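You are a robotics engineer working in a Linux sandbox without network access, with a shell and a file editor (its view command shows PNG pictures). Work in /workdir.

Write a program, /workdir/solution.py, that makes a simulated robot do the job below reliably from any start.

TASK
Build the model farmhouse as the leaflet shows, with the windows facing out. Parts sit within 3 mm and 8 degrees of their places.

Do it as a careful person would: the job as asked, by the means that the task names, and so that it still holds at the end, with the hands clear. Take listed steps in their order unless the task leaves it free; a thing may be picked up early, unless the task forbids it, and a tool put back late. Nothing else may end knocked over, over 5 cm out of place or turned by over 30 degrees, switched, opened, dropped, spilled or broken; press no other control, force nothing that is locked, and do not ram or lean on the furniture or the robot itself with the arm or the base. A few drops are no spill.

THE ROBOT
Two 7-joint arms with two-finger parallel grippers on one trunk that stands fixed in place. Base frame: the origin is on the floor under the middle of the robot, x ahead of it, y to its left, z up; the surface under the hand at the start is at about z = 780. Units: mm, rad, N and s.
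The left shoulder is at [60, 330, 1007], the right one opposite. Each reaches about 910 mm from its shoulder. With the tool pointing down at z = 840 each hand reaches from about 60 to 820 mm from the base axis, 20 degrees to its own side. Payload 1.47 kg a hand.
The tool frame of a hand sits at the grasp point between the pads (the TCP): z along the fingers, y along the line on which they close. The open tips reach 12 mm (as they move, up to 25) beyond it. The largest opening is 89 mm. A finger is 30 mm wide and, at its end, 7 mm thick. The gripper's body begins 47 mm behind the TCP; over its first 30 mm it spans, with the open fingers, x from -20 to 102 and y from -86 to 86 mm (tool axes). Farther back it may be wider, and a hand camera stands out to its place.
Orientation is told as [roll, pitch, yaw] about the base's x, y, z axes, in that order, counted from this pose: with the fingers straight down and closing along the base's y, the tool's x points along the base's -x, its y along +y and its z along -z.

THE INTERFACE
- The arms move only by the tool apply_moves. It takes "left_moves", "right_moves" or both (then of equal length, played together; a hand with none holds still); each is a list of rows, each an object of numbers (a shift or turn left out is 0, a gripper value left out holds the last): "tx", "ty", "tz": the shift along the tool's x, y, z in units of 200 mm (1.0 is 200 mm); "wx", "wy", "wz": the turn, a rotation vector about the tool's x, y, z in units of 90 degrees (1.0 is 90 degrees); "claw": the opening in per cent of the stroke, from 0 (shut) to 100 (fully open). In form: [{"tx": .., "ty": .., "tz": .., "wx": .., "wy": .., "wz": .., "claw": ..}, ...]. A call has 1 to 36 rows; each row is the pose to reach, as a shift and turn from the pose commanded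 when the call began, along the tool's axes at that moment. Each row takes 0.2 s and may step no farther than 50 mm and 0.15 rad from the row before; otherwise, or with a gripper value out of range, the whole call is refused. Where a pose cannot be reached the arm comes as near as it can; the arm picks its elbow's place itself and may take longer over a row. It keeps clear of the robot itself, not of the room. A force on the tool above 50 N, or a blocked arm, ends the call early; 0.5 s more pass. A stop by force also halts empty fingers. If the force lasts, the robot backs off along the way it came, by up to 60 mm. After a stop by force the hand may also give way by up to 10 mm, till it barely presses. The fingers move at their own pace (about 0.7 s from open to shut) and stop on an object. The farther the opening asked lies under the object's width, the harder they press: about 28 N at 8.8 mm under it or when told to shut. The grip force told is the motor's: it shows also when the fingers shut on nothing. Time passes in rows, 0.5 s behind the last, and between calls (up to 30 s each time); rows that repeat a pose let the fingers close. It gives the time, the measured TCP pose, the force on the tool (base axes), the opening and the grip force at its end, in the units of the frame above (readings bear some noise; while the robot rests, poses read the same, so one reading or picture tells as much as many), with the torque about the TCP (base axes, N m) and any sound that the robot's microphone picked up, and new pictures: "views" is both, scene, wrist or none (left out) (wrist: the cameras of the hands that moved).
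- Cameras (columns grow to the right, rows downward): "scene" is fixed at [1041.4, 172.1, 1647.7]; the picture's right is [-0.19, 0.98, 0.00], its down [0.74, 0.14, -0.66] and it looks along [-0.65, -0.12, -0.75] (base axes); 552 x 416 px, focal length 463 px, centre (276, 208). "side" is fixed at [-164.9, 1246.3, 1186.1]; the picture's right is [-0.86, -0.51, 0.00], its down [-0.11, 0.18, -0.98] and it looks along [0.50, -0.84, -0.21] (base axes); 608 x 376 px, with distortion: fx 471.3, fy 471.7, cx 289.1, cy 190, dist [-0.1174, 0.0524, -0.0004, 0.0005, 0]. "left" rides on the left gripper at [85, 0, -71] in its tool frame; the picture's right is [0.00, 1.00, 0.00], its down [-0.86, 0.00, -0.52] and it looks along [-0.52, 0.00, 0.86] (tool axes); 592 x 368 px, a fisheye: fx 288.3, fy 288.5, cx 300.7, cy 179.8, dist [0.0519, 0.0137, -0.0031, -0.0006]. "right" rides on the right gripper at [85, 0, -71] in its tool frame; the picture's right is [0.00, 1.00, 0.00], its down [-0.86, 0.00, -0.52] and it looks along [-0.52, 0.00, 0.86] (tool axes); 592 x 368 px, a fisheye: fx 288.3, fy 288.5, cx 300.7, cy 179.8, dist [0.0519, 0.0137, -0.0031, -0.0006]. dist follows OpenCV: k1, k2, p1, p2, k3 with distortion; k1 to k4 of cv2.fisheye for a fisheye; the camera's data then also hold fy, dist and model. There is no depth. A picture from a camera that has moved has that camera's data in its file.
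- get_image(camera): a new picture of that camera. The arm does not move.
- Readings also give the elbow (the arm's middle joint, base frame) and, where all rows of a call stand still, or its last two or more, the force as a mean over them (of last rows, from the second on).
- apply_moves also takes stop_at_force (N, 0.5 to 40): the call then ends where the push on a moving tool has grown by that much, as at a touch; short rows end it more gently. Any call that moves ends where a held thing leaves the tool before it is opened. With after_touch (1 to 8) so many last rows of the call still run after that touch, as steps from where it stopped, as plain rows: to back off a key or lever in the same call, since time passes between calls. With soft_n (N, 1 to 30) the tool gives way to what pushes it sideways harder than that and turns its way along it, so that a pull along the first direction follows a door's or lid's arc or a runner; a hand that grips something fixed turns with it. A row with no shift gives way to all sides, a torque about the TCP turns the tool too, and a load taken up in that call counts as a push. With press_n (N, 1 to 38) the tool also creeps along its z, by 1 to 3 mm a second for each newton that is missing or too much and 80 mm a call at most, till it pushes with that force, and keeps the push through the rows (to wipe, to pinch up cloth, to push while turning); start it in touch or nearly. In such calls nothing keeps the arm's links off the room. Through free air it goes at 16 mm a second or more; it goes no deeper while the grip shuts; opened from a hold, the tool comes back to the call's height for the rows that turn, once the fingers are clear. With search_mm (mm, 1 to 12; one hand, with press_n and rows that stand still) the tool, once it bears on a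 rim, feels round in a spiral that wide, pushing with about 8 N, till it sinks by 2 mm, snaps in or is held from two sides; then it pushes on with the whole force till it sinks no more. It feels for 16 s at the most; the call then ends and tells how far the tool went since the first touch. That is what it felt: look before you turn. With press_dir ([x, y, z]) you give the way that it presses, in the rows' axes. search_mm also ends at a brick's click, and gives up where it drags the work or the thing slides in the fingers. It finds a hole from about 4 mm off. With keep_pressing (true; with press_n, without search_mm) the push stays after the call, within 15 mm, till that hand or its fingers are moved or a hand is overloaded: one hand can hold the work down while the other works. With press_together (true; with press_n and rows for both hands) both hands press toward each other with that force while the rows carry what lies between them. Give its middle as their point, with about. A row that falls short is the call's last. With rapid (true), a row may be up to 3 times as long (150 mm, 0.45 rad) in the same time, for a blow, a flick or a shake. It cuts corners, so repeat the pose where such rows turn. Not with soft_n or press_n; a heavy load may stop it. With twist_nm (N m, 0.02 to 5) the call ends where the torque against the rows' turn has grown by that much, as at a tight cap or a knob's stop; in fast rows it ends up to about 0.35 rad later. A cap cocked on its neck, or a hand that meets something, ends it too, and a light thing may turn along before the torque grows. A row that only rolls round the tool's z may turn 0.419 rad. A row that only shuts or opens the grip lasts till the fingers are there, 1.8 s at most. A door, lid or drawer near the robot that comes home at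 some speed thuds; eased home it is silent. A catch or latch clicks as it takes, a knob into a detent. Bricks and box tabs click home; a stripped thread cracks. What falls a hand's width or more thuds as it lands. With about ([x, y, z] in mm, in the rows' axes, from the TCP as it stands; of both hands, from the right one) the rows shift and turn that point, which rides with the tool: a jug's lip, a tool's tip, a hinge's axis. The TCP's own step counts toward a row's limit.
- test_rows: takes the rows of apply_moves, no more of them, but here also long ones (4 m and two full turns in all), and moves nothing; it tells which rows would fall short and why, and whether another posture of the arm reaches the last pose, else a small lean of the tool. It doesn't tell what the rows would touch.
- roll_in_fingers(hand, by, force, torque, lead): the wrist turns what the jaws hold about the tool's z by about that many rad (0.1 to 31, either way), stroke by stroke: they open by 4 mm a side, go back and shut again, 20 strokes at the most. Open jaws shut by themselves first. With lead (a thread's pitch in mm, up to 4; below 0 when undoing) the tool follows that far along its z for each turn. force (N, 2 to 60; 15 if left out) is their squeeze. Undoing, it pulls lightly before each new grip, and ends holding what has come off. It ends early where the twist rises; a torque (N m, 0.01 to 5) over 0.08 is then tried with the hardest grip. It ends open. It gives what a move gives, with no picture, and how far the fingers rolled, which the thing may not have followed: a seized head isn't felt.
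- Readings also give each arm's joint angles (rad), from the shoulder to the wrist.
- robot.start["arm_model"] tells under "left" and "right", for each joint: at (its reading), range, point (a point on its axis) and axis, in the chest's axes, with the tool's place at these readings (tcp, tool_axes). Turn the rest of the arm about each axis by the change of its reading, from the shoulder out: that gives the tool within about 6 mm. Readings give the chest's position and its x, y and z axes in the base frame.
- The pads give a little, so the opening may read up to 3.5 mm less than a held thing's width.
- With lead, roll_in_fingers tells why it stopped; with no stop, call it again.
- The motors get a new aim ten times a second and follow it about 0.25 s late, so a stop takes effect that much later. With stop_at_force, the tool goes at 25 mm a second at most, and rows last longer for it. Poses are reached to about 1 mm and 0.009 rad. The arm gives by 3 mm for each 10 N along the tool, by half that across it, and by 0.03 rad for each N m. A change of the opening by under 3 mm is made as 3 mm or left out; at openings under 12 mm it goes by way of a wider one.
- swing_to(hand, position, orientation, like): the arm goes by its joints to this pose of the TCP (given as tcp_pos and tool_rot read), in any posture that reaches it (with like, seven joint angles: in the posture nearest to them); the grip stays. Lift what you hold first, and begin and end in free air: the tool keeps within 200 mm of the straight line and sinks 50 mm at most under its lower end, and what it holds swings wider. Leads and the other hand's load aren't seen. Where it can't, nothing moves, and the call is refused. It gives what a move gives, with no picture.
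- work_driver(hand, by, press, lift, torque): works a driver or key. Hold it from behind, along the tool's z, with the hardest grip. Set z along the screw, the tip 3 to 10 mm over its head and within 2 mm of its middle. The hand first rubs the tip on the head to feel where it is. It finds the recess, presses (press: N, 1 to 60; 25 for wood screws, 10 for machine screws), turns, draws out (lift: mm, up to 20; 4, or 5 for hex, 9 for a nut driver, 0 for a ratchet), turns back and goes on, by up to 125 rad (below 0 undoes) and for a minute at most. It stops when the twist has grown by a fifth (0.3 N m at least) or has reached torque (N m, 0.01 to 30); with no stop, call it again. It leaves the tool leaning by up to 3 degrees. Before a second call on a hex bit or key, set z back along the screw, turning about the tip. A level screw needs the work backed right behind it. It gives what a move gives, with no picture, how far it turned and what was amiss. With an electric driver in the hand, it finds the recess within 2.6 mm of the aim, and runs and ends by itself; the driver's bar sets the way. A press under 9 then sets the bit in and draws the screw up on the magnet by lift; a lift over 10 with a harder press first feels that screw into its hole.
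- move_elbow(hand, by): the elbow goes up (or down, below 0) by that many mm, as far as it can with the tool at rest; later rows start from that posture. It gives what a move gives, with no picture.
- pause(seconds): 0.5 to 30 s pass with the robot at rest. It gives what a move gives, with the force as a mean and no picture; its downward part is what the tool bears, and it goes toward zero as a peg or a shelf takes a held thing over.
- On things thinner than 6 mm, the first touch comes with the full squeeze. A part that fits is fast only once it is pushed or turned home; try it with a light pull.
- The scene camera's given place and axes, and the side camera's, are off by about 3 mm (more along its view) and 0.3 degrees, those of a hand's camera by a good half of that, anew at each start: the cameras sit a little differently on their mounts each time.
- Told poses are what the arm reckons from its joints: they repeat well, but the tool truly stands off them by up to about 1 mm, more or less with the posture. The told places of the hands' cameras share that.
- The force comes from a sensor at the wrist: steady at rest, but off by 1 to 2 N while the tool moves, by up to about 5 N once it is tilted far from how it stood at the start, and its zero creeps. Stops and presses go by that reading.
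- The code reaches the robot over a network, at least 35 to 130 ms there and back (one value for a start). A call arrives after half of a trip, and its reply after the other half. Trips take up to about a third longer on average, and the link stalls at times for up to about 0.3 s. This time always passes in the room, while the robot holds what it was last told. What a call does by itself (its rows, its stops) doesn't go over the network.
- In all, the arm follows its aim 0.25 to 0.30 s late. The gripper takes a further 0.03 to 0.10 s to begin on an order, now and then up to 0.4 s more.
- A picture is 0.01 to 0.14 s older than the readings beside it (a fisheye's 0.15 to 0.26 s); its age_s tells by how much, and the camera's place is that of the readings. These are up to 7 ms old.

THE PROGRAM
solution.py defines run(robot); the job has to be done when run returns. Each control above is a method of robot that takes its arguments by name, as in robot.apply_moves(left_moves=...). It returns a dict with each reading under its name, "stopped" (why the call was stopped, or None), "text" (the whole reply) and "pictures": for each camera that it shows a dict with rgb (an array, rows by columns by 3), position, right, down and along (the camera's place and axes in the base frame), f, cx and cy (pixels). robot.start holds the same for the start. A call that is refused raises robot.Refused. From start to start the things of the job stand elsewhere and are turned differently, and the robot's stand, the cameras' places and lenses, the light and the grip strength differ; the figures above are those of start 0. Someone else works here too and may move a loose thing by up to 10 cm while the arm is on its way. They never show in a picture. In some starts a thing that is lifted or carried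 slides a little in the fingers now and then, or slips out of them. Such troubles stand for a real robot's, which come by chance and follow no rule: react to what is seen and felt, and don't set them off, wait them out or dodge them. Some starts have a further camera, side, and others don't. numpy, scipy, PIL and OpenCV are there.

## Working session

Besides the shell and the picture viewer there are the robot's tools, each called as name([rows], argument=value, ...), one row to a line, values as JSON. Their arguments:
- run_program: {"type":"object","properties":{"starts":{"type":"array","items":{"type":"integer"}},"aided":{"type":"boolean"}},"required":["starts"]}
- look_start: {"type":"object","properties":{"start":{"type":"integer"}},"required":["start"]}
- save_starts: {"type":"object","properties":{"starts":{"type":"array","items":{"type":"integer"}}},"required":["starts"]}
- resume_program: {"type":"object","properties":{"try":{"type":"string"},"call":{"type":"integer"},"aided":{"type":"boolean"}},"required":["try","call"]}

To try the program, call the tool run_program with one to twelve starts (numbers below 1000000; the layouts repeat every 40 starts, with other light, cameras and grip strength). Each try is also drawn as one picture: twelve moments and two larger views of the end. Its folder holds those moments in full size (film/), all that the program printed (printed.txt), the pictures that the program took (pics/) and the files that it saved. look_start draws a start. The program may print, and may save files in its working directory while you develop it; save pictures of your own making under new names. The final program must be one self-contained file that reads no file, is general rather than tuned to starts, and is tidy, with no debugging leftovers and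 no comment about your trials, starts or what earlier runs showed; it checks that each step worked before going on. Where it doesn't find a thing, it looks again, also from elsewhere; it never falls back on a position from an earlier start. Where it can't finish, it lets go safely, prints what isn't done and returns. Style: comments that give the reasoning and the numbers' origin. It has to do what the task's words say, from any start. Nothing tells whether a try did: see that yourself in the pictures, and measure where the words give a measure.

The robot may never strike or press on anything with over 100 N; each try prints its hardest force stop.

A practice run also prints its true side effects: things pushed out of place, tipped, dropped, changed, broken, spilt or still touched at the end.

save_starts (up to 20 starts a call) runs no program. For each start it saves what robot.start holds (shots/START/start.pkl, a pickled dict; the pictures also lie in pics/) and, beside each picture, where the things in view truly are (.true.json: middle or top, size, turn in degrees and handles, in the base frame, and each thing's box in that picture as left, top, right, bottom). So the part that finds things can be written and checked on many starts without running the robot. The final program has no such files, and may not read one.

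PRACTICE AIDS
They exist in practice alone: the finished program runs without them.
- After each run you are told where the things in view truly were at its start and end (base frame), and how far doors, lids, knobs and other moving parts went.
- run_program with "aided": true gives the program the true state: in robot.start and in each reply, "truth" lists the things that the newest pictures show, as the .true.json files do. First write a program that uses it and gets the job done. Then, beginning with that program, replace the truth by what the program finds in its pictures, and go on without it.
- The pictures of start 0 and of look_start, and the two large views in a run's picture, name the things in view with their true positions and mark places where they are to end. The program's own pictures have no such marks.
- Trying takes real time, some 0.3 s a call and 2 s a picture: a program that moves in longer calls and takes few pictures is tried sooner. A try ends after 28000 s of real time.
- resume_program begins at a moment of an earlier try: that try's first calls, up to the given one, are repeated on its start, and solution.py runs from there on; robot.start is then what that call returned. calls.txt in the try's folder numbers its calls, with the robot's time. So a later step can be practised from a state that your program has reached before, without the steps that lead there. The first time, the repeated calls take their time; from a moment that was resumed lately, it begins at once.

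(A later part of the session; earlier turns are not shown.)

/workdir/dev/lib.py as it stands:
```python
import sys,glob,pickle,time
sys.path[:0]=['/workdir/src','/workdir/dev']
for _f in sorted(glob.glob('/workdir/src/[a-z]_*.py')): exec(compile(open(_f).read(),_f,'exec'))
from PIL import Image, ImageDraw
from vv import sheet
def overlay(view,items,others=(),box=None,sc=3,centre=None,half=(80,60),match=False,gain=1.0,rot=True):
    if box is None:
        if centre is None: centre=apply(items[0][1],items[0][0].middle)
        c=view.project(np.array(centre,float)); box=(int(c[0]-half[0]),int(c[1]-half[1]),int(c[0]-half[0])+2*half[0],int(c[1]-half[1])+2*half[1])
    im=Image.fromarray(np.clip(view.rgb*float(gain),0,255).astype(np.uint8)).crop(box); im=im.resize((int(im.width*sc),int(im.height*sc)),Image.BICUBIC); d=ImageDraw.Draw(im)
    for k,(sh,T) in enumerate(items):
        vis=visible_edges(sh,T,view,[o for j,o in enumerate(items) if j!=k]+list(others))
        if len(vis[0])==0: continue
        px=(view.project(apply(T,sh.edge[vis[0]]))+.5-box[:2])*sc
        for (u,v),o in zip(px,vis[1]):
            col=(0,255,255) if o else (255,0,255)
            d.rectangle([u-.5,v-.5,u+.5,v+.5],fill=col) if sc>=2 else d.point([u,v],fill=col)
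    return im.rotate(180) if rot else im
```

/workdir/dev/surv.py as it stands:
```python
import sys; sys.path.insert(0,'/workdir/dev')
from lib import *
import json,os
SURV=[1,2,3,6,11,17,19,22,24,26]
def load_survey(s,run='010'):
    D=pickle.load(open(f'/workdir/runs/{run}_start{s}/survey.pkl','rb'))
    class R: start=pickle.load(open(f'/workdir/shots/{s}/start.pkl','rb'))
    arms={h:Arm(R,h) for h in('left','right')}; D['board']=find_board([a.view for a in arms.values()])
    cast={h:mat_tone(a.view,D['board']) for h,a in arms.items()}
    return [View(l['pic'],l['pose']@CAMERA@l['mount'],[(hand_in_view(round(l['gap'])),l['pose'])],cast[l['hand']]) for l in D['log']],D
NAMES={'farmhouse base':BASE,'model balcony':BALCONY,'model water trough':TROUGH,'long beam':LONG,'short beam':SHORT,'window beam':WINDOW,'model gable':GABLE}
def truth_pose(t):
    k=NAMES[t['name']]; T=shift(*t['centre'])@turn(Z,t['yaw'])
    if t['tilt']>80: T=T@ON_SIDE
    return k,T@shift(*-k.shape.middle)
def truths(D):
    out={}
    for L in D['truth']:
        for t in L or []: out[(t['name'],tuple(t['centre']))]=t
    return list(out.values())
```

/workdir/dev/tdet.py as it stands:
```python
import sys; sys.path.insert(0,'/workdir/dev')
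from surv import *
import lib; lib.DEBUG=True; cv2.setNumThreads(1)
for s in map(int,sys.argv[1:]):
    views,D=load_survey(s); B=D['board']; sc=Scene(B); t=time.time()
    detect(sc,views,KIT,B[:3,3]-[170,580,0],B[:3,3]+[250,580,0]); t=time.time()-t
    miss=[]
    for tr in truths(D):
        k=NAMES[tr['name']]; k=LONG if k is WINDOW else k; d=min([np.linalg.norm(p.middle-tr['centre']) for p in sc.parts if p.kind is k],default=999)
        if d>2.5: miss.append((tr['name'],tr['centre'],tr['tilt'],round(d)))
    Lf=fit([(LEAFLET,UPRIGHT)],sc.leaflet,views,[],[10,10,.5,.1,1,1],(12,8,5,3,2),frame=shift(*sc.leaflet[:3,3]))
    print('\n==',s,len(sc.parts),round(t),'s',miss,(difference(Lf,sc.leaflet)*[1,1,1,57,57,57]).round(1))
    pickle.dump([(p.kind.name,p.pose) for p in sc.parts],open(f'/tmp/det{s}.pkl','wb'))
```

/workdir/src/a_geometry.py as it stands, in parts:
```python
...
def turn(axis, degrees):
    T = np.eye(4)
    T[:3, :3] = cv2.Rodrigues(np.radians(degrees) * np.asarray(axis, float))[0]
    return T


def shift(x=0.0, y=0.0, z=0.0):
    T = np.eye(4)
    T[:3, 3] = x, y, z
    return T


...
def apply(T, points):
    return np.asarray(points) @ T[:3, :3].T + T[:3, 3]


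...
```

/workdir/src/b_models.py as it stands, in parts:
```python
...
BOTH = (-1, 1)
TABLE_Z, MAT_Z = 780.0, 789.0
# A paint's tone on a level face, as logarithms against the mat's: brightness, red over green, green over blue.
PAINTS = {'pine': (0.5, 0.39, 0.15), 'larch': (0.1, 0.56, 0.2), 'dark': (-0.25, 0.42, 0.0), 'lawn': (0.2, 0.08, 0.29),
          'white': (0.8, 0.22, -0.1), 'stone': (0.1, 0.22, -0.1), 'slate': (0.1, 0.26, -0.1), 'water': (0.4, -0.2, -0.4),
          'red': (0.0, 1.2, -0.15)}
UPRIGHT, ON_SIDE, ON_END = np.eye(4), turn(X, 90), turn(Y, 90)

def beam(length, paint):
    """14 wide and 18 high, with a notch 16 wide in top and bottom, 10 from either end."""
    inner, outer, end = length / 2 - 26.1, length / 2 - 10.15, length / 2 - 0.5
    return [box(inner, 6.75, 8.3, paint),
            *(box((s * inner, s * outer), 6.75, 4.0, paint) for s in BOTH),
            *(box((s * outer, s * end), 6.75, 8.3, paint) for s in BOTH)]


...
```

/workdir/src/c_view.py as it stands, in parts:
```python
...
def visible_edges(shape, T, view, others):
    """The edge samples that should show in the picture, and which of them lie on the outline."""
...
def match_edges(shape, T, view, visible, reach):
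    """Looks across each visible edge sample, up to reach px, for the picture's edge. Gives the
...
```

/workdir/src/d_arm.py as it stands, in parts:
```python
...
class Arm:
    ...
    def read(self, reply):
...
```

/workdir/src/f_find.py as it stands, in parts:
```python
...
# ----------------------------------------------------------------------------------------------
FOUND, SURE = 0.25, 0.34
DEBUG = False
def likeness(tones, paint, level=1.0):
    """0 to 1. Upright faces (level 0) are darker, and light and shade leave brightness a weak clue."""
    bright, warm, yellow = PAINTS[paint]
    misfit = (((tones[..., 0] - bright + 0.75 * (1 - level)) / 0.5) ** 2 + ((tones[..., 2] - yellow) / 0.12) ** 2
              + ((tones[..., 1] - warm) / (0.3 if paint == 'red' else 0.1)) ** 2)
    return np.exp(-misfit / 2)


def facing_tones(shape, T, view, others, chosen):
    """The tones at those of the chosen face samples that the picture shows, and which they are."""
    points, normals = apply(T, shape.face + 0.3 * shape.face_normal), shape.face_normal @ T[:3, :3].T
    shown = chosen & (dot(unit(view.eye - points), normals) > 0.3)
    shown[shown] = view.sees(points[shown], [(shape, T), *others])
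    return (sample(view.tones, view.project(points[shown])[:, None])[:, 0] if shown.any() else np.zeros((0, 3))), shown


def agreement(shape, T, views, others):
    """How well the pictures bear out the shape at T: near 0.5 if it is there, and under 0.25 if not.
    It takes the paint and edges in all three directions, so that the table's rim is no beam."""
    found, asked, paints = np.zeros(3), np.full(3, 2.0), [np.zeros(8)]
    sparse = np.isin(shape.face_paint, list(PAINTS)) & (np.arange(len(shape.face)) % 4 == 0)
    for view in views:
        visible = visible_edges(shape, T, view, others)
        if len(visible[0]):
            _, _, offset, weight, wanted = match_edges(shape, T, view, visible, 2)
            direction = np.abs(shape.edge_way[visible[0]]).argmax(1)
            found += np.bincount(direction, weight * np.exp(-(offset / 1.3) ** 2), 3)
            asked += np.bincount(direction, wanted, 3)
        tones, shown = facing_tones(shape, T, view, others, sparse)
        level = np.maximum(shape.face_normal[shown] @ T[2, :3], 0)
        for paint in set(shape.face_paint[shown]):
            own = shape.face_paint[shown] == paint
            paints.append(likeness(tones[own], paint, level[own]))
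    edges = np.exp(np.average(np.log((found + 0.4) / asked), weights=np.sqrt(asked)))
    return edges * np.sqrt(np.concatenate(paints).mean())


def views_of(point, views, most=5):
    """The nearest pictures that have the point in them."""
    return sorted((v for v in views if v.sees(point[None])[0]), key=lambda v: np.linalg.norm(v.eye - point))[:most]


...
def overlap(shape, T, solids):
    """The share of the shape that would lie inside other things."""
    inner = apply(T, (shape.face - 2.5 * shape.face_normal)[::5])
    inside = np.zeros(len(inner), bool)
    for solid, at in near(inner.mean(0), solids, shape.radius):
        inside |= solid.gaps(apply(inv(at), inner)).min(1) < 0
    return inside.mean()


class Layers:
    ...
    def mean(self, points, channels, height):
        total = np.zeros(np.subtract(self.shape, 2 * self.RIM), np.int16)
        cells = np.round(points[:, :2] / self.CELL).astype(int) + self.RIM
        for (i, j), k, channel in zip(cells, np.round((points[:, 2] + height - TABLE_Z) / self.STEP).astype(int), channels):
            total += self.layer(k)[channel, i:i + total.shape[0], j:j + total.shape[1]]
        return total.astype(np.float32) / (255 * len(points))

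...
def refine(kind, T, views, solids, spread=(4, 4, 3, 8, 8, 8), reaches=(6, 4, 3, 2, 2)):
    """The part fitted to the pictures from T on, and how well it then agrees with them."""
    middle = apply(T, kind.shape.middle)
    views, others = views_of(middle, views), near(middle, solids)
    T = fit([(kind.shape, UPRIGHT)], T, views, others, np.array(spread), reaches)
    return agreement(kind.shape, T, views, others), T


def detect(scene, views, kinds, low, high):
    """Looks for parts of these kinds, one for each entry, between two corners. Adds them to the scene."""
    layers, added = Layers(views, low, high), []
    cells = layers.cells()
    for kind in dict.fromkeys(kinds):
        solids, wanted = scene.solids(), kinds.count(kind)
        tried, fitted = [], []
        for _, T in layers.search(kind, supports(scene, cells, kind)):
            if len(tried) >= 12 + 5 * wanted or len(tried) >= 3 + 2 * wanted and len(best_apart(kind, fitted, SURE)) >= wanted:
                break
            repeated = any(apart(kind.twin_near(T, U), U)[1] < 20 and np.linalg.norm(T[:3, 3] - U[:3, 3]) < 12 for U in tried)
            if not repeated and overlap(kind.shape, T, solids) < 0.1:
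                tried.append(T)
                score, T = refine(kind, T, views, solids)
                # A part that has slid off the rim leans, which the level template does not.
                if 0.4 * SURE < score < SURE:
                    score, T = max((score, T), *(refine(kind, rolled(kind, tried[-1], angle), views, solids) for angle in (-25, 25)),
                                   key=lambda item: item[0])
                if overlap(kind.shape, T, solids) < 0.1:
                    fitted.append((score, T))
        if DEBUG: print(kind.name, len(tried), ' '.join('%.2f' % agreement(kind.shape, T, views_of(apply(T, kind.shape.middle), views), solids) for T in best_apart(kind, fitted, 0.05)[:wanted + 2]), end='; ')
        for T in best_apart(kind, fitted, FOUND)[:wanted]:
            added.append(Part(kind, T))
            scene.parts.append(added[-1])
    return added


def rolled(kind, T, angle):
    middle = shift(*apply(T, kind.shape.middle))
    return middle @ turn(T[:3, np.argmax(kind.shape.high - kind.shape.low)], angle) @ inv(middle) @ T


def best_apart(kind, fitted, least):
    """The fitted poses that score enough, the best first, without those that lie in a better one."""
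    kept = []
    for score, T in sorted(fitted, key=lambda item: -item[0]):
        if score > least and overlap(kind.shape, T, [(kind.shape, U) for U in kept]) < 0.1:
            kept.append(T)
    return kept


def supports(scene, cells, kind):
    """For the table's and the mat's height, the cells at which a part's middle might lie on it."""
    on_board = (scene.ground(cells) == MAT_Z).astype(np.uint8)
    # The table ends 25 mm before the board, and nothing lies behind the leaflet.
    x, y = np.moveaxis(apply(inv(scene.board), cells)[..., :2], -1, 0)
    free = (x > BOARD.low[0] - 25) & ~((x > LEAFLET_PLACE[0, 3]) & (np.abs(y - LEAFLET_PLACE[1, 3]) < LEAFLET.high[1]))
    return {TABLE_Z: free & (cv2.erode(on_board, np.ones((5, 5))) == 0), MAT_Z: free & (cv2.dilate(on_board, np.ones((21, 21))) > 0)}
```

```bash
cd /workdir; python - <<'EOF'
s=open('src/f_find.py').read()
a=s.index("def agreement"); b=s.index("def views_of")
s=s[:a]+'''def agreement(shape, T, views, others):
    """How well the pictures bear out the shape at T, from 0 to 1. It takes the paint, and edges both
    along and across it, so that the table's rim is no beam. What is hardly seen scores low."""
    sparse = np.isin(shape.face_paint, list(PAINTS)) & (np.arange(len(shape.face)) % 4 == 0)
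    found, asked, paints = np.zeros(3), np.zeros(3), [np.zeros(sparse.sum() // 40 + 2)]
    # Upright edges are short and faint, and those at the foot are lost in shadow.
    height = shape.edge @ T[2, :3]
    worth = np.where(np.abs(shape.edge_way @ T[2, :3]) > 0.7, 0.02, np.where(height < height.min() + 2, 0.3, 1))
    for view in views:
        visible = visible_edges(shape, T, view, others)
        if len(visible[0]):
            _, _, offset, weight, wanted = match_edges(shape, T, view, visible, 2)
            direction = np.abs(shape.edge_way[visible[0]]).argmax(1)
            found += np.bincount(direction, worth[visible[0]] * np.minimum(weight / 0.7, wanted) * np.exp(-(offset / 1.4) ** 2), 3)
            asked += np.bincount(direction, worth[visible[0]] * wanted, 3)
        tones, shown = facing_tones(shape, T, view, others, sparse)
        level = np.maximum(shape.face_normal[shown] @ T[2, :3], 0)
        for paint in set(shape.face_paint[shown]):
            own = shape.face_paint[shown] == paint
            paints.append(likeness(tones[own], paint, level[own]))
    edges = np.exp(np.average(np.log((found + 0.3) / (asked + 1.5)), weights=np.sqrt(asked) + 1e-6))
    return edges * np.sqrt(np.concatenate(paints).mean())


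'''+s[b:]
s=s.replace("(255 * len(points))","(255 * max(len(points), 1))")
s=s.replace('''                if 0.4 * SURE < score < SURE:
                    score, T = max((score, T), *(refine(kind, rolled(kind, tried[-1], angle), views, solids) for angle in (-25, 25)),
                                   key=lambda item: item[0])
''','''                if 0.25 * SURE < score < SURE:
                    score, T = max((score, T), *(refine(kind, U, views, solids) for U in leanings(kind, tried[-1])), key=first)
''')
a=s.index("def rolled"); b=s.index("def best_apart")
s=s[:a]+'''def first(items):
    return items[0]


def leanings(kind, T):
    middle, along = shift(*apply(T, kind.shape.middle)), T[:3, np.argmax(kind.shape.high - kind.shape.low)]
    return [middle @ turn(axis, s * angle) @ inv(middle) @ T for axis, angle in ((along, 25), (np.cross(along, Z), 8)) for s in BOTH]


'''+s[b:]
s=s.replace("FOUND, SURE = 0.25, 0.34","FOUND, SURE = 0.3, 0.45")
s=s.replace('''    return {TABLE_Z: free & (cv2.erode(on_board, np.ones((5, 5))) == 0), MAT_Z: free & (cv2.dilate(on_board, np.ones((21, 21))) > 0)}''',
'''    low, high = free & (cv2.erode(on_board, np.ones((5, 5))) == 0), free & (cv2.dilate(on_board, np.ones((21, 21))) > 0)
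    return {TABLE_Z: low, (TABLE_Z + MAT_Z) / 2: low & high, MAT_Z: high}''')
s=s.replace('''    inner = apply(T, (shape.face - 2.5 * shape.face_normal)[::5])''','''    inner = apply(T, (shape.face - 1.7 * shape.face_normal)[::5])''')
s=s.replace("ranked","ranked")
s=s.replace('''' '.join('%.2f' % agreement(kind.shape, T, views_of(apply(T, kind.shape.middle), views), solids) for T in best_apart(kind, fitted, 0.05)[:wanted + 2])''','''' '.join('%.2f' % [a for a, U in fitted if U is T][0] for T in best_apart(kind, fitted, 0.05)[:wanted + 2])''')
open('src/f_find.py','w').write(s)
s=open('src/b_models.py').read()
a=s.index("PAINTS ="); b=s.index("UPRIGHT, ON_SIDE, ON_END =")
s=s[:a]+'''PAINTS = {'pine': (0.47, 0.39, 0.15), 'larch': (0.02, 0.57, 0.2), 'dark': (-0.25, 0.42, 0.0), 'lawn': (0.12, 0.08, 0.29),
          'white': (0.72, 0.23, -0.1), 'stone': (0.1, 0.22, -0.1), 'slate': (0.1, 0.28, -0.1), 'water': (0.4, -0.18, -0.4),
          'red': (0.0, 1.1, -0.08)}
'''+s[b:]
open('src/b_models.py','w').write(s)
EOF
sed -i 's/,(difference(Lf,sc.leaflet)\*\[1,1,1,57,57,57\]).round(1))/)/; /Lf=fit/d' dev/tdet.py
cat > dev/det.sh <<'EOF'
export OMP_NUM_THREADS=1 OPENBLAS_NUM_THREADS=1; cd /workdir; python dev/tdet.py 1 2 3 6 11 > /tmp/o1 & python dev/tdet.py 17 19 22 24 26 > /tmp/o2; wait; cat /tmp/o1 /tmp/o2 | sed 's/ beam//g; s/ 0\./ ./g'
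EOF
bash dev/det.sh
```

```text
base 5 .57; roof 5 .60; gable 7 .57 .52 .29 .21; long 18 .52 .51 .51 .47 .45 .45; short 42 .57 .56 .55 .55 .53 .44 .24 .24; balcony 17 .42 .37 .17; trough 17 .41 .22 .17; chimney 5 .52 .24 .20; turret 1 .41; spire 1 .61; 
== 1 21 25 s []
base 5 .65; roof 4 .65; gable 7 .57 .50 .26 .22; long 42 .49 .48 .47 .46 .46 .44; short 15 .58 .57 .53 .48 .48 .46; balcony 5 .45; trough 5 .48; chimney 5 .68 .21 .20; turret 1 .44; spire 1 .63; 
== 2 21 26 s []
base 5 .64; roof 5 .63; gable 7 .56 .53 .31 .29; long 42 .47 .45 .45 .44 .44 .39; short 42 .58 .55 .52 .47 .46 .41 .28 .20; balcony 17 .43 .20 .18; trough 17 .38 .32 .21; chimney 5 .58 .30 .26; turret 1 .42; spire 1 .66; 
== 3 21 35 s []
base 5 .60; roof 5 .64 .15; gable 7 .52 .51 .24 .21; long 42 .53 .51 .50 .50 .46 .43; short 42 .58 .55 .55 .54 .53 .38 .24 .20; balcony 5 .53; trough 5 .52 .06; chimney 5 .61 .21 .20; turret 1 .42; spire 1 .67; 
== 6 21 34 s []
base 5 .66; roof 5 .65; gable 7 .65 .54 .22 .21; long 15 .58 .55 .53 .53 .49 .48; short 15 .64 .64 .62 .62 .57 .55; balcony 5 .52; trough 5 .55 .08; chimney 5 .66 .22 .21; turret 1 .41; spire 1 .73; 
== 11 21 22 s []
base 5 .58; roof 4 .63; gable 7 .55 .51 .23 .19; long 42 .55 .52 .49 .45 .45 .40; short 15 .58 .58 .57 .55 .55 .51; balcony 17 .38 .18 .13; trough 5 .47 .16 .15; chimney 5 .60 .19 .16; turret 1 .40; spire 1 .62; 
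== 17 21 25 s []
base 5 .68; roof 5 .73; gable 7 .61 .60 .26 .24; long 24 .59 .57 .54 .54 .53 .53; short 15 .63 .62 .60 .58 .58 .56; balcony 5 .51 .23; trough 5 .47 .07; chimney 5 .61 .26 .19; turret 1 .46; spire 1 .66; 
== 19 21 21 s []
base 5 .69; roof 5 .72; gable 7 .61 .54 .24 .22; long 42 .54 .52 .50 .50 .48 .42; short 27 .63 .63 .62 .59 .57 .47 .26; balcony 5 .51 .16; trough 5 .51; chimney 5 .64 .27 .22; turret 1 .46; spire 2 .67; 
== 22 21 28 s []
base 5 .62; roof 5 .68 .15; gable 7 .61 .60 .21 .21; long 42 .51 .50 .49 .46 .46 .41; short 42 .60 .59 .57 .55 .51 .37 .23 .21; balcony 5 .46 .17; trough 5 .49 .10; chimney 5 .65 .26 .19; turret 1 .43; spire 1 .64; 
== 24 21 32 s [('window', [368.0, 436.0, 798.0], 0, 3)]
base 5 .67; roof 5 .67; gable 7 .63 .63 .24 .22; long 42 .58 .55 .55 .49 .47 .38; short 15 .68 .63 .62 .61 .58 .52; balcony 5 .58; trough 5 .51 .08; chimney 5 .67 .23 .21; turret 1 .36; spire 1 .60; 
== 26 21 28 s [('long', [311.0, 371.0, 795.0], 15, 3)]
```

```bash
cd /workdir; ls -la . src dev; wc -l src/*
```

```text
.:
total 52
drwxr-xr-x  8 agent agent 4096 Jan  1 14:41 .
drwxr-xr-x 22 root  root  4096 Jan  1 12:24 ..
drwxr-xr-x  3 agent agent 4096 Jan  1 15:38 dev
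-rw-r--r--  1 agent agent  421 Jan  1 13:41 lst.py
-rw-r--r--  1 agent agent  683 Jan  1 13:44 mont.py
drwxr-xr-x  2 agent agent 4096 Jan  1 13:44 pics
drwxr-xr-x 21 agent agent 4096 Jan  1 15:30 runs
drwxr-xr-x 32 agent agent 4096 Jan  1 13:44 shots
-rw-r--r--  1 agent agent 1323 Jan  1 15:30 solution.py
drwxr-xr-x  2 agent agent 4096 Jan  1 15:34 src
drwxr-xr-x  3 agent agent 4096 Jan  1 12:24 start0
-rw-r--r--  1 agent agent  837 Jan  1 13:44 stats.py

dev:
total 64
drwxr-xr-x 3 agent agent 4096 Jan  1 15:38 .
drwxr-xr-x 8 agent agent 4096 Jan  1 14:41 ..
drwxr-xr-x 2 agent agent 4096 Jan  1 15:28 __pycache__
-rw-r--r-- 1 agent agent  207 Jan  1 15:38 det.sh
-rw-r--r-- 1 agent agent 3817 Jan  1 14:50 fingerfit.py
-rw-r--r-- 1 agent agent 2282 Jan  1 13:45 geo.py
-rw-r--r-- 1 agent agent 1195 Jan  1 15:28 lib.py
-rw-r--r-- 1 agent agent 6569 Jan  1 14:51 meas.pkl
-rw-r--r-- 1 agent agent 4340 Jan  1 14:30 measure.py
-rw-r--r-- 1 agent agent 3638 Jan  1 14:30 param.py
-rw-r--r-- 1 agent agent 1052 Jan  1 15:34 surv.py
-rw-r--r-- 1 agent agent  702 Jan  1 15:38 tdet.py
-rw-r--r-- 1 agent agent  711 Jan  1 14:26 vv.py
-rw-r--r-- 1 agent agent 2070 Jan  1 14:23 xbase.py

src:
total 76
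drwxr-xr-x 2 agent agent  4096 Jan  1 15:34 .
drwxr-xr-x 8 agent agent  4096 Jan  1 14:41 ..
-rw-r--r-- 1 agent agent  8293 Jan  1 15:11 a_geometry.py
-rw-r--r-- 1 agent agent  9375 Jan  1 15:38 b_models.py
-rw-r--r-- 1 agent agent  8514 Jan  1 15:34 c_view.py
-rw-r--r-- 1 agent agent  6127 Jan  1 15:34 d_arm.py
-rw-r--r-- 1 agent agent  7287 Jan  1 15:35 e_scene.py
-rw-r--r-- 1 agent agent 13808 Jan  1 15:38 f_find.py
  198 src/a_geometry.py
  158 src/b_models.py
  148 src/c_view.py
  114 src/d_arm.py
  130 src/e_scene.py
  234 src/f_find.py
  982 total
```

```bash
cd /workdir; cat src/a_geometry.py src/b_models.py
```

```text
import functools
import itertools

import cv2
import numpy as np
from scipy import ndimage
from scipy.spatial import ConvexHull
from scipy.spatial.transform import Rotation

# ----------------------------------------------------------------------------------------------
# Geometry. A pose is a 4 x 4 matrix; lengths are mm, angles are degrees unless said otherwise.
# ----------------------------------------------------------------------------------------------
X, Y, Z = np.eye(3)


def turn(axis, degrees):
    T = np.eye(4)
    T[:3, :3] = cv2.Rodrigues(np.radians(degrees) * np.asarray(axis, float))[0]
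    return T


def shift(x=0.0, y=0.0, z=0.0):
    T = np.eye(4)
    T[:3, 3] = x, y, z
    return T


def inv(T):
    out = np.eye(4)
    out[:3, :3] = T[:3, :3].T
    out[:3, 3] = -T[:3, 3] @ T[:3, :3]
    return out


def apply(T, points):
    return np.asarray(points) @ T[:3, :3].T + T[:3, 3]


def unit(v):
    v = np.asarray(v, float)
    return v / np.maximum(np.linalg.norm(v, axis=-1, keepdims=True), 1e-9)


def dot(a, b):
    return np.einsum('...i,...i->...', a, b)


def rotvec(R):
    return Rotation.from_matrix(R[:3, :3]).as_rotvec()


def nudge(T, step):
    """T shifted by step[:3] and turned about its own origin by step[3:] (rad), in outer axes."""
    out = T.copy()
    out[:3, :3] = cv2.Rodrigues(np.asarray(step[3:], float))[0] @ T[:3, :3]
    out[:3, 3] += step[:3]
    return out


def difference(A, B):
    """The step that nudges B onto A."""
    return np.concatenate([A[:3, 3] - B[:3, 3], rotvec(A[:3, :3] @ B[:3, :3].T)])


def apart(A, B):
    step = difference(A, B)
    return np.linalg.norm(step[:3]), np.degrees(np.linalg.norm(step[3:]))


def grid(*axes):
    """All points of the grid over these axes; the last index runs over the coordinates."""
    return np.stack(np.meshgrid(*axes, indexing='ij'), -1).astype(float)


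def heading(v):
    return np.degrees(np.arctan2(v[..., 1], v[..., 0]))


def box(x, y, z, paint):
    """A single number stands for a range that is even about zero."""
    ranges = [(-r, r) if np.isscalar(r) else r for r in (x, y, z)]
    return np.array(list(itertools.product(*ranges)), float), paint


def prism(outline_xz, y, paint):
    ends = (-y, y) if np.isscalar(y) else y
    return np.array([(x, e, z) for x, z in outline_xz for e in ends], float), paint


def lathe(profile_rz, paint, x=0.0, y=0.0, sides=20):
    angles = np.arange(sides) * 2 * np.pi / sides
    return np.array([(x + r * np.cos(a), y + r * np.sin(a), z)
                     for r, z in profile_rz for a in angles]), paint


def posed(T, pieces):
    return [(apply(T, corners), paint) for corners, paint in pieces]


class Solid:
    """A union of convex pieces, each given as (corners, paint), for ray and distance queries."""

    def __init__(self, pieces):
        self.pieces = pieces
        self.hulls = [ConvexHull(corners) for corners, _ in pieces]
        planes = [h.equations[np.unique(h.equations.round(4) + 0.0, axis=0, return_index=True)[1]]
                  for h in self.hulls]
        self.starts = np.cumsum([0] + [len(p) for p in planes[:-1]])
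        self.planes = np.vstack(planes).astype(np.float32)
        self.corners = np.vstack([corners for corners, _ in pieces])
        self.low, self.high = self.corners.min(0), self.corners.max(0)
        self.middle = (self.low + self.high) / 2
        self.radius = np.linalg.norm(self.corners - self.middle, axis=1).max()

    def gaps(self, points):
        """Distance of each point from each piece (below 0 inside; too small off a corner)."""
        heights = self.planes[:, :3] @ points.T.astype(np.float32) + self.planes[:, 3:]
        return np.maximum.reduceat(heights, self.starts).T

    def hides(self, eye, points):
        """Which of the points have a piece between them and the eye."""
        hidden = np.zeros(len(points), bool)
        rays = points - eye
        nearest = np.clip(rays @ (self.middle - eye) / dot(rays, rays), 0, 1)
        close = np.linalg.norm(eye + nearest[:, None] * rays - self.middle, axis=1) < self.radius
        if close.any():
            slope = self.planes[:, :3] @ rays[close].T.astype(np.float32)
            slope[np.abs(slope) < 1e-6] = 1e-6
            crossing = -(self.planes[:, :3] @ eye.astype(np.float32) + self.planes[:, 3])[:, None] / slope
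            enter = np.maximum.reduceat(np.where(slope < 0, crossing, 0), self.starts)
            leave = np.minimum.reduceat(np.where(slope > 0, crossing, 1), self.starts)
            hidden[close] = (np.maximum(enter, 0) < np.minimum(leave, 1)).any(0)
        return hidden


class Shape(Solid):
    """A solid with sample points on its edges (to fit it to pictures) and on its faces."""

    def __init__(self, pieces, spacing=2.5):
        super().__init__(pieces)
        self.paints = np.array([paint for _, paint in pieces])
        self._sample_edges(spacing)
        self._sample_faces(spacing)

    def _cover(self, points, owner):
        """The other piece that each point lies in, or -1."""
        gaps = self.gaps(points)
        gaps[np.arange(len(points)), owner] = 1
        return np.where(gaps.min(1) < 0, gaps.argmin(1), -1)

    def _sample_edges(self, spacing):
        rows, first = [], 0
        for k, hull in enumerate(self.hulls):
            for i, j in {(min(i, j), max(i, j)) for i, near in enumerate(hull.neighbors) for j in near}:
                normals = hull.equations[[i, j], :3]
                if normals[0] @ normals[1] > 0.9999:
                    continue
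                a, b = np.intersect1d(hull.simplices[i], hull.simplices[j])
                along = hull.points[b] - hull.points[a]
                inward, widths = [], []
                for plane, other in ((hull.equations[i], normals[1]), (hull.equations[j], normals[0])):
                    way = unit(np.cross(plane[:3], along))
                    inward.append(-way if way @ other > 0 else way)
                    face = hull.points[np.abs(hull.points @ plane[:3] + plane[3]) < 1e-3]
                    widths.append(((face - hull.points[a]) @ inward[-1]).max())
                count = max(1, round(np.linalg.norm(along) / spacing))
                rows += [(first + a, first + b, (n + 0.5) / count, k, normals, inward, widths) for n in range(count)]
            first += len(hull.points)
        a, b, share, owner, normals, inward, widths = map(np.array, zip(*rows))
        points = self.corners[a] + share[:, None] * (self.corners[b] - self.corners[a])
        # An edge shows where both its faces lie bare, or where one runs into another paint.
        cover = np.stack([self._cover(points + 0.1 * normals[:, f] + 0.15 * inward[:, f], owner) for f in (0, 1)], 1)
        bare = cover < 0
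        seam = (bare.sum(1) == 1) & (self.paints[cover.max(1)] != self.paints[owner])
        keep = bare.all(1) | seam
        self.edge_ends, self.edge_share = np.stack([a, b], 1)[keep], share[keep]
        self.edge, self.edge_way = points[keep], unit(self.corners[b] - self.corners[a])[keep]
        self.edge_normals, self.edge_widths = normals[keep], widths[keep]
        self.edge_bare, self.edge_paint = bare[keep], self.paints[owner[keep]]
        self.edge_out = unit((normals * bare[..., None]).sum(1))[keep]
        self.edge_sharp = dot(normals[:, 0], normals[:, 1])[keep] < np.cos(np.radians(33))

    def _sample_faces(self, spacing):
        random = np.random.default_rng(0)
        points, normals, owner = [], [], []
        for k, hull in enumerate(self.hulls):
            corners = hull.points[hull.simplices]
            area = np.linalg.norm(np.cross(corners[:, 1] - corners[:, 0], corners[:, 2] - corners[:, 0]), axis=1) / 2
            count = int(area.sum() / (1.2 * spacing) ** 2) + 4
            face = np.searchsorted(np.cumsum(area), (np.arange(count) + 0.5) / count * area.sum())
            points.append(np.einsum('ij,ijk->ik', random.dirichlet((1, 1, 1), count), corners[face]))
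            normals.append(hull.equations[face, :3])
            owner.append(np.full(count, k))
        points, normals, owner = map(np.concatenate, (points, normals, owner))
        keep = self._cover(points + 0.1 * normals, owner) < 0
        self.face, self.face_normal, self.face_paint = points[keep], normals[keep], self.paints[owner[keep]]




# ----------------------------------------------------------------------------------------------
# The kit. Sizes were measured in close pictures. They are those of the edges as they show, which
# the bevels put up to 0.7 mm inside the true size.
# ----------------------------------------------------------------------------------------------
BOTH = (-1, 1)
TABLE_Z, MAT_Z = 780.0, 789.0
# A paint's tone on a level face, as logarithms against the mat's: brightness, red over green, green over blue.
PAINTS = {'pine': (0.47, 0.39, 0.15), 'larch': (0.02, 0.57, 0.2), 'dark': (-0.25, 0.42, 0.0), 'lawn': (0.12, 0.08, 0.29),
          'white': (0.72, 0.23, -0.1), 'stone': (0.1, 0.22, -0.1), 'slate': (0.1, 0.28, -0.1), 'water': (0.4, -0.18, -0.4),
          'red': (0.0, 1.1, -0.08)}
UPRIGHT, ON_SIDE, ON_END = np.eye(4), turn(X, 90), turn(Y, 90)


def beam(length, paint):
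    """14 wide and 18 high, with a notch 16 wide in top and bottom, 10 from either end."""
    inner, outer, end = length / 2 - 26.1, length / 2 - 10.15, length / 2 - 0.5
    return [box(inner, 6.75, 8.3, paint),
            *(box((s * inner, s * outer), 6.75, 4.0, paint) for s in BOTH),
            *(box((s * outer, s * end), 6.75, 8.3, paint) for s in BOTH)]


def spins(count):
    return [turn(Z, 360 * k / count) for k in range(count)]


def pinch(spin, width, across, heights):
    """A way to hold a part. In axes turned by spin the pads close along y, width apart, on the
    patch that spans the ranges across (x) and heights (z)."""
    x, z = (np.linspace(*r, 2 + int(abs(r[1] - r[0]) / 2)) for r in (across, heights))
    return spin, width, grid(x, 0, z).reshape(-1, 3)


class Kind:
    """twins are the turns that leave the part the same; rests are the ways it can lie."""

    def __init__(self, name, pieces, twins, rests=(UPRIGHT,), pinches=(), spacing=2.0):
        self.name, self.twins, self.rests, self.pinches = name, twins, rests, pinches
        self.shape = Shape(pieces, spacing)
        self.round = len(twins) > 4

    def twin_near(self, T, other):
        """The same placing of the part as T, written so that it is turned least from other."""
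        return max((T @ twin for twin in self.twins), key=lambda same: np.sum(same[:3, :3] * other[:3, :3]))


def beam_kind(name, pieces, twins, rests):
    half = pieces[0][0].max()
    return Kind(name, pieces, twins, rests,
                [pinch(UPRIGHT, 14, (-half, half), (-8, 8)), pinch(ON_SIDE, 18, (-half, half), (-6, 6))])


FLIPS = [UPRIGHT, turn(Y, 180), turn(Z, 180), turn(X, 180)]
SHORT = beam_kind('short beam', beam(108, 'pine'), FLIPS, [UPRIGHT, ON_SIDE])
LONG = beam_kind('long beam', beam(128, 'larch'), FLIPS, [UPRIGHT, ON_SIDE])
WINDOW = beam_kind('window beam', [*beam(128, 'larch'), *(box((s * 14.2, s * 24), (-7.3, -6.75), 6, 'window') for s in BOTH)],
                   FLIPS[:2], [UPRIGHT, ON_SIDE, inv(ON_SIDE)])
GABLE = Kind('gable', [prism([(-63.7, 4.7), (-63.7, 11.4), (0, 39.8), (63.7, 11.4), (63.7, 4.7)], 6.9, 'larch'),
                       box(37.9, 6.9, (0, 4.7), 'larch'), *(box((s * 53.9, s * 63.7), 6.9, (0, 4.7), 'larch') for s in BOTH)],
             spins(2), [UPRIGHT, ON_SIDE],
             [pinch(UPRIGHT, 14, (-18, 18), (10, 31)), pinch(shift(z=20) @ ON_SIDE, 40, (-1, 1), (-6, 6))])
TROUGH = Kind('trough', [box(8.5, 22.3, (0, 17.7), 'stone'), box(5.9, 18.9, (17.7, 18), 'water')],
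              spins(2), [UPRIGHT, ON_END, turn(X, 180)],
              [pinch(turn(Z, 90), 18, (-22, 22), (1, 17)), pinch(UPRIGHT, 46, (-8, 8), (1, 17))], 1.5)
# The rail is toward -y; the two holes go over the pins of the ledge.
BALCONY = Kind('balcony', [box(35.5, 10.7, (0, 3.7), 'dark'), box(35.5, (-10.7, -7.1), (3.7, 21.5), 'dark'),
                           *(box((s * 32, s * 35.5), (-7.1, 10.7), (3.7, 21.5), 'dark') for s in BOTH),
                           *(lathe([(3.2, 3.7), (3.2, 4)], 'hole', s * 20, 1, 12) for s in BOTH)],
               spins(1), [UPRIGHT, ON_SIDE, inv(ON_SIDE), turn(X, 180)], [pinch(turn(Z, 90), 72, (-10, 10), (1, 21))], 1.5)
CHIMNEY = Kind('chimney', [box(8.9, 8.9, (0, 29), 'white'), box(9.7, 9.7, (29, 32.4), 'red')],
               spins(4), [UPRIGHT, ON_SIDE, turn(X, 180)], [pinch(spin, 19.4, (-9, 9), (14, 32)) for spin in spins(4)[:2]], 1.5)
TURRET = Kind('turret', [lathe([(10, 0), (10, 11.5)], 'larch'), lathe([(9, 11.5), (9, 28.6)], 'larch'),
                         lathe([(10, 28.6), (10, 32.6)], 'larch'), lathe([(2.6, 32.6), (2.6, 41.3)], 'pine', sides=12)],
              spins(24), [UPRIGHT, ON_SIDE], [pinch(spin, 20, (0, 0), (5, 32)) for spin in spins(24)[:12]], 1.5)
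SPIRE = Kind('spire', [lathe([(12.4, 0), (12.4, 9.1), (5.1, 20.8)], 'red'), lathe([(5.1, 20.8), (1, 34.7)], 'red')],
             spins(24), [UPRIGHT, turn(X, 114)], [pinch(spin, 24.8, (0, 0), (1, 9)) for spin in spins(24)[:12]], 1.5)
# The ridge runs along y, with the turret's pin toward -y. The block below drops between the gables.
ROOF = Kind('roof', [*(prism([(0, 30.6), (0, 35.8), (s * 77.9, 1.7), (s * 75.5, -2.9)], 65.8, 'slate') for s in BOTH),
                     box(7.7, 65.6, (32, 47.2), 'dark'), lathe([(2.6, 47.2), (2.6, 57.2)], 'pine', 0, -40, 12),
                     prism([(29, 21), (47, 13), (47, 27.5), (29, 27.5)], (25, 43), 'white'),
                     box((34.2, 41.8), (30.2, 37.8), (27.5, 37.4), 'pine'), box(10, 28, (16, 27), 'pine')],
            spins(1), [UPRIGHT], [pinch(turn(Z, 90), 16, (-30, 30), (36, 47))], 3.0)
# The origin is at the foot of the walls' middle. The balcony's ledge is toward -y, the trough's pit toward +x.
BASE = Kind('base', [box(97.7, (-87.9, 59.5), (0, 11.5), 'lawn'), box(52.6, 42.8, (11.5, 47.3), 'white'),
                     *(piece for s in BOTH for piece in posed(shift(s * 46, 0, 47.7) @ turn(Z, 90), beam(108, 'pine'))),
                     box(33.8, (-69.8, -42.8), (42.9, 47.5), 'dark'),
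                     *(lathe([(2, 47.5), (2, 55.5)], 'pine', s * 20, -57, 12) for s in BOTH),
                     box((70, 90), (-76, -28), (11.5, 11.8), 'pit')], spins(1), spacing=3.0)


def pair(kind, offset, z):
    """Two parts opposite each other, each with its -y side facing out."""
    return [(kind, turn(Z, yaw) @ shift(0, -offset, z)) for yaw in ((90, 270) if kind is SHORT else (0, 180))]


# The leaflet's steps 2 to 12, as places in the base's axes. Each course of beams is 9 mm higher.
ROOF_PLACE = shift(z=111.4)
STEPS = [[(TROUGH, shift(80, -52, 6)), (BALCONY, shift(0, -58, 47.8))],
         pair(LONG, 36, 56.8), pair(SHORT, 46, 65.8), pair(WINDOW, 36, 74.8), pair(SHORT, 46, 83.8),
         pair(LONG, 36, 92.8), pair(SHORT, 46, 101.8), pair(GABLE, 36, 102), [(ROOF, ROOF_PLACE)],
         [(TURRET, ROOF_PLACE @ shift(0, -40, 47.4)), (CHIMNEY, ROOF_PLACE @ shift(38, 34, 27.7))],
         [(SPIRE, ROOF_PLACE @ shift(0, -40, 80.2))]]

# The board that the kit lies on (origin amid its top) and the leaflet's sheet (origin amid its foot).
BOARD = Shape([box(134.5, 459.5, (TABLE_Z - MAT_Z, 0), 'pine')], 8.0)
MAT = Shape([box(128.5, 453.5, (-0.3, 0), 'mat')], 8.0)
LEAFLET = Shape([box((0, 2), 214, (0, 299), 'white')], 8.0)
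LEAFLET_PLACE = shift(154, -36, TABLE_Z + 2 - MAT_Z) @ turn(Y, 23)
KIT = [BASE, ROOF, GABLE, GABLE, *[LONG] * 6, *[SHORT] * 6, BALCONY, TROUGH, CHIMNEY, TURRET, SPIRE]


# ----------------------------------------------------------------------------------------------
# The hand, in tool axes, measured in pictures that one hand took of the other.
# ----------------------------------------------------------------------------------------------
FULL_GAP = 88.7
CAMERA = shift(85, 0, -71) @ turn(Y, -31.15) @ turn(Z, 90)
DOWN = turn(Y, 180)


def tip_of(gap):
    """How far the tips reach beyond the TCP: the fingers swing on links of 55 mm."""
    return np.sqrt(55 ** 2 - (gap / 2 - 8.9) ** 2) - 30.04


def fingers(gap):
    """Each has a pad, a plate behind it and a rib behind that, all with rounded corners."""
    tip, pieces = tip_of(gap), []
    for half, back, front, radius, layer in ((14.7, 39.3, 1.1, 2.8, (0.15, 1.7)), (16.2, 40.8, 0.15, 4, (1.7, 6.9)),
                                             (7.9, 45, 9.6, 3.2, (6.9, 14))):
        side = [(half, radius - back), (half - radius, -back), (half, -front - radius),
                (half - 0.29 * radius, -front - 0.29 * radius), (half - radius, -front)]
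        outline = [(s * x, tip + z) for s in BOTH for x, z in side]
        pieces += [prism(outline, s * (gap / 2 + np.array(layer)), 'finger') for s in BOTH]
    return pieces


def linkage(gap):
    h, t = gap / 2, tip_of(gap)
    outline = [(h, t - 40), (h + 5, t - 34), (h + 17, t - 34), (h + 50, t - 66), (h + 44, t - 86), (12, -70), (12, -60)]
    return [(np.array([(x, s * y, z) for x in (-15, 15) for y, z in outline]), 'link') for s in BOTH]


BODY = [box((-24, 33), 53, (-100, -44), 'body'), box(38, 56, (-185, -100), 'body'), box((-58, -35), 25, (-120, -80), 'body'),
        prism([(38, -128), (38, -105), (76, -65), (100, -65), (110, -85), (100, -100)], 14, 'body'),
        lathe([(50, -300), (50, -185)], 'body', sides=10)]


@functools.cache
def hand(gap):
    """The hand at a whole number of mm of opening."""
    return Solid(fingers(gap) + linkage(gap) + BODY)


@functools.cache
def hand_in_view(gap):
    """The part of it that its own camera sees."""
    return Solid(fingers(gap) + linkage(gap) + BODY[:1])
```

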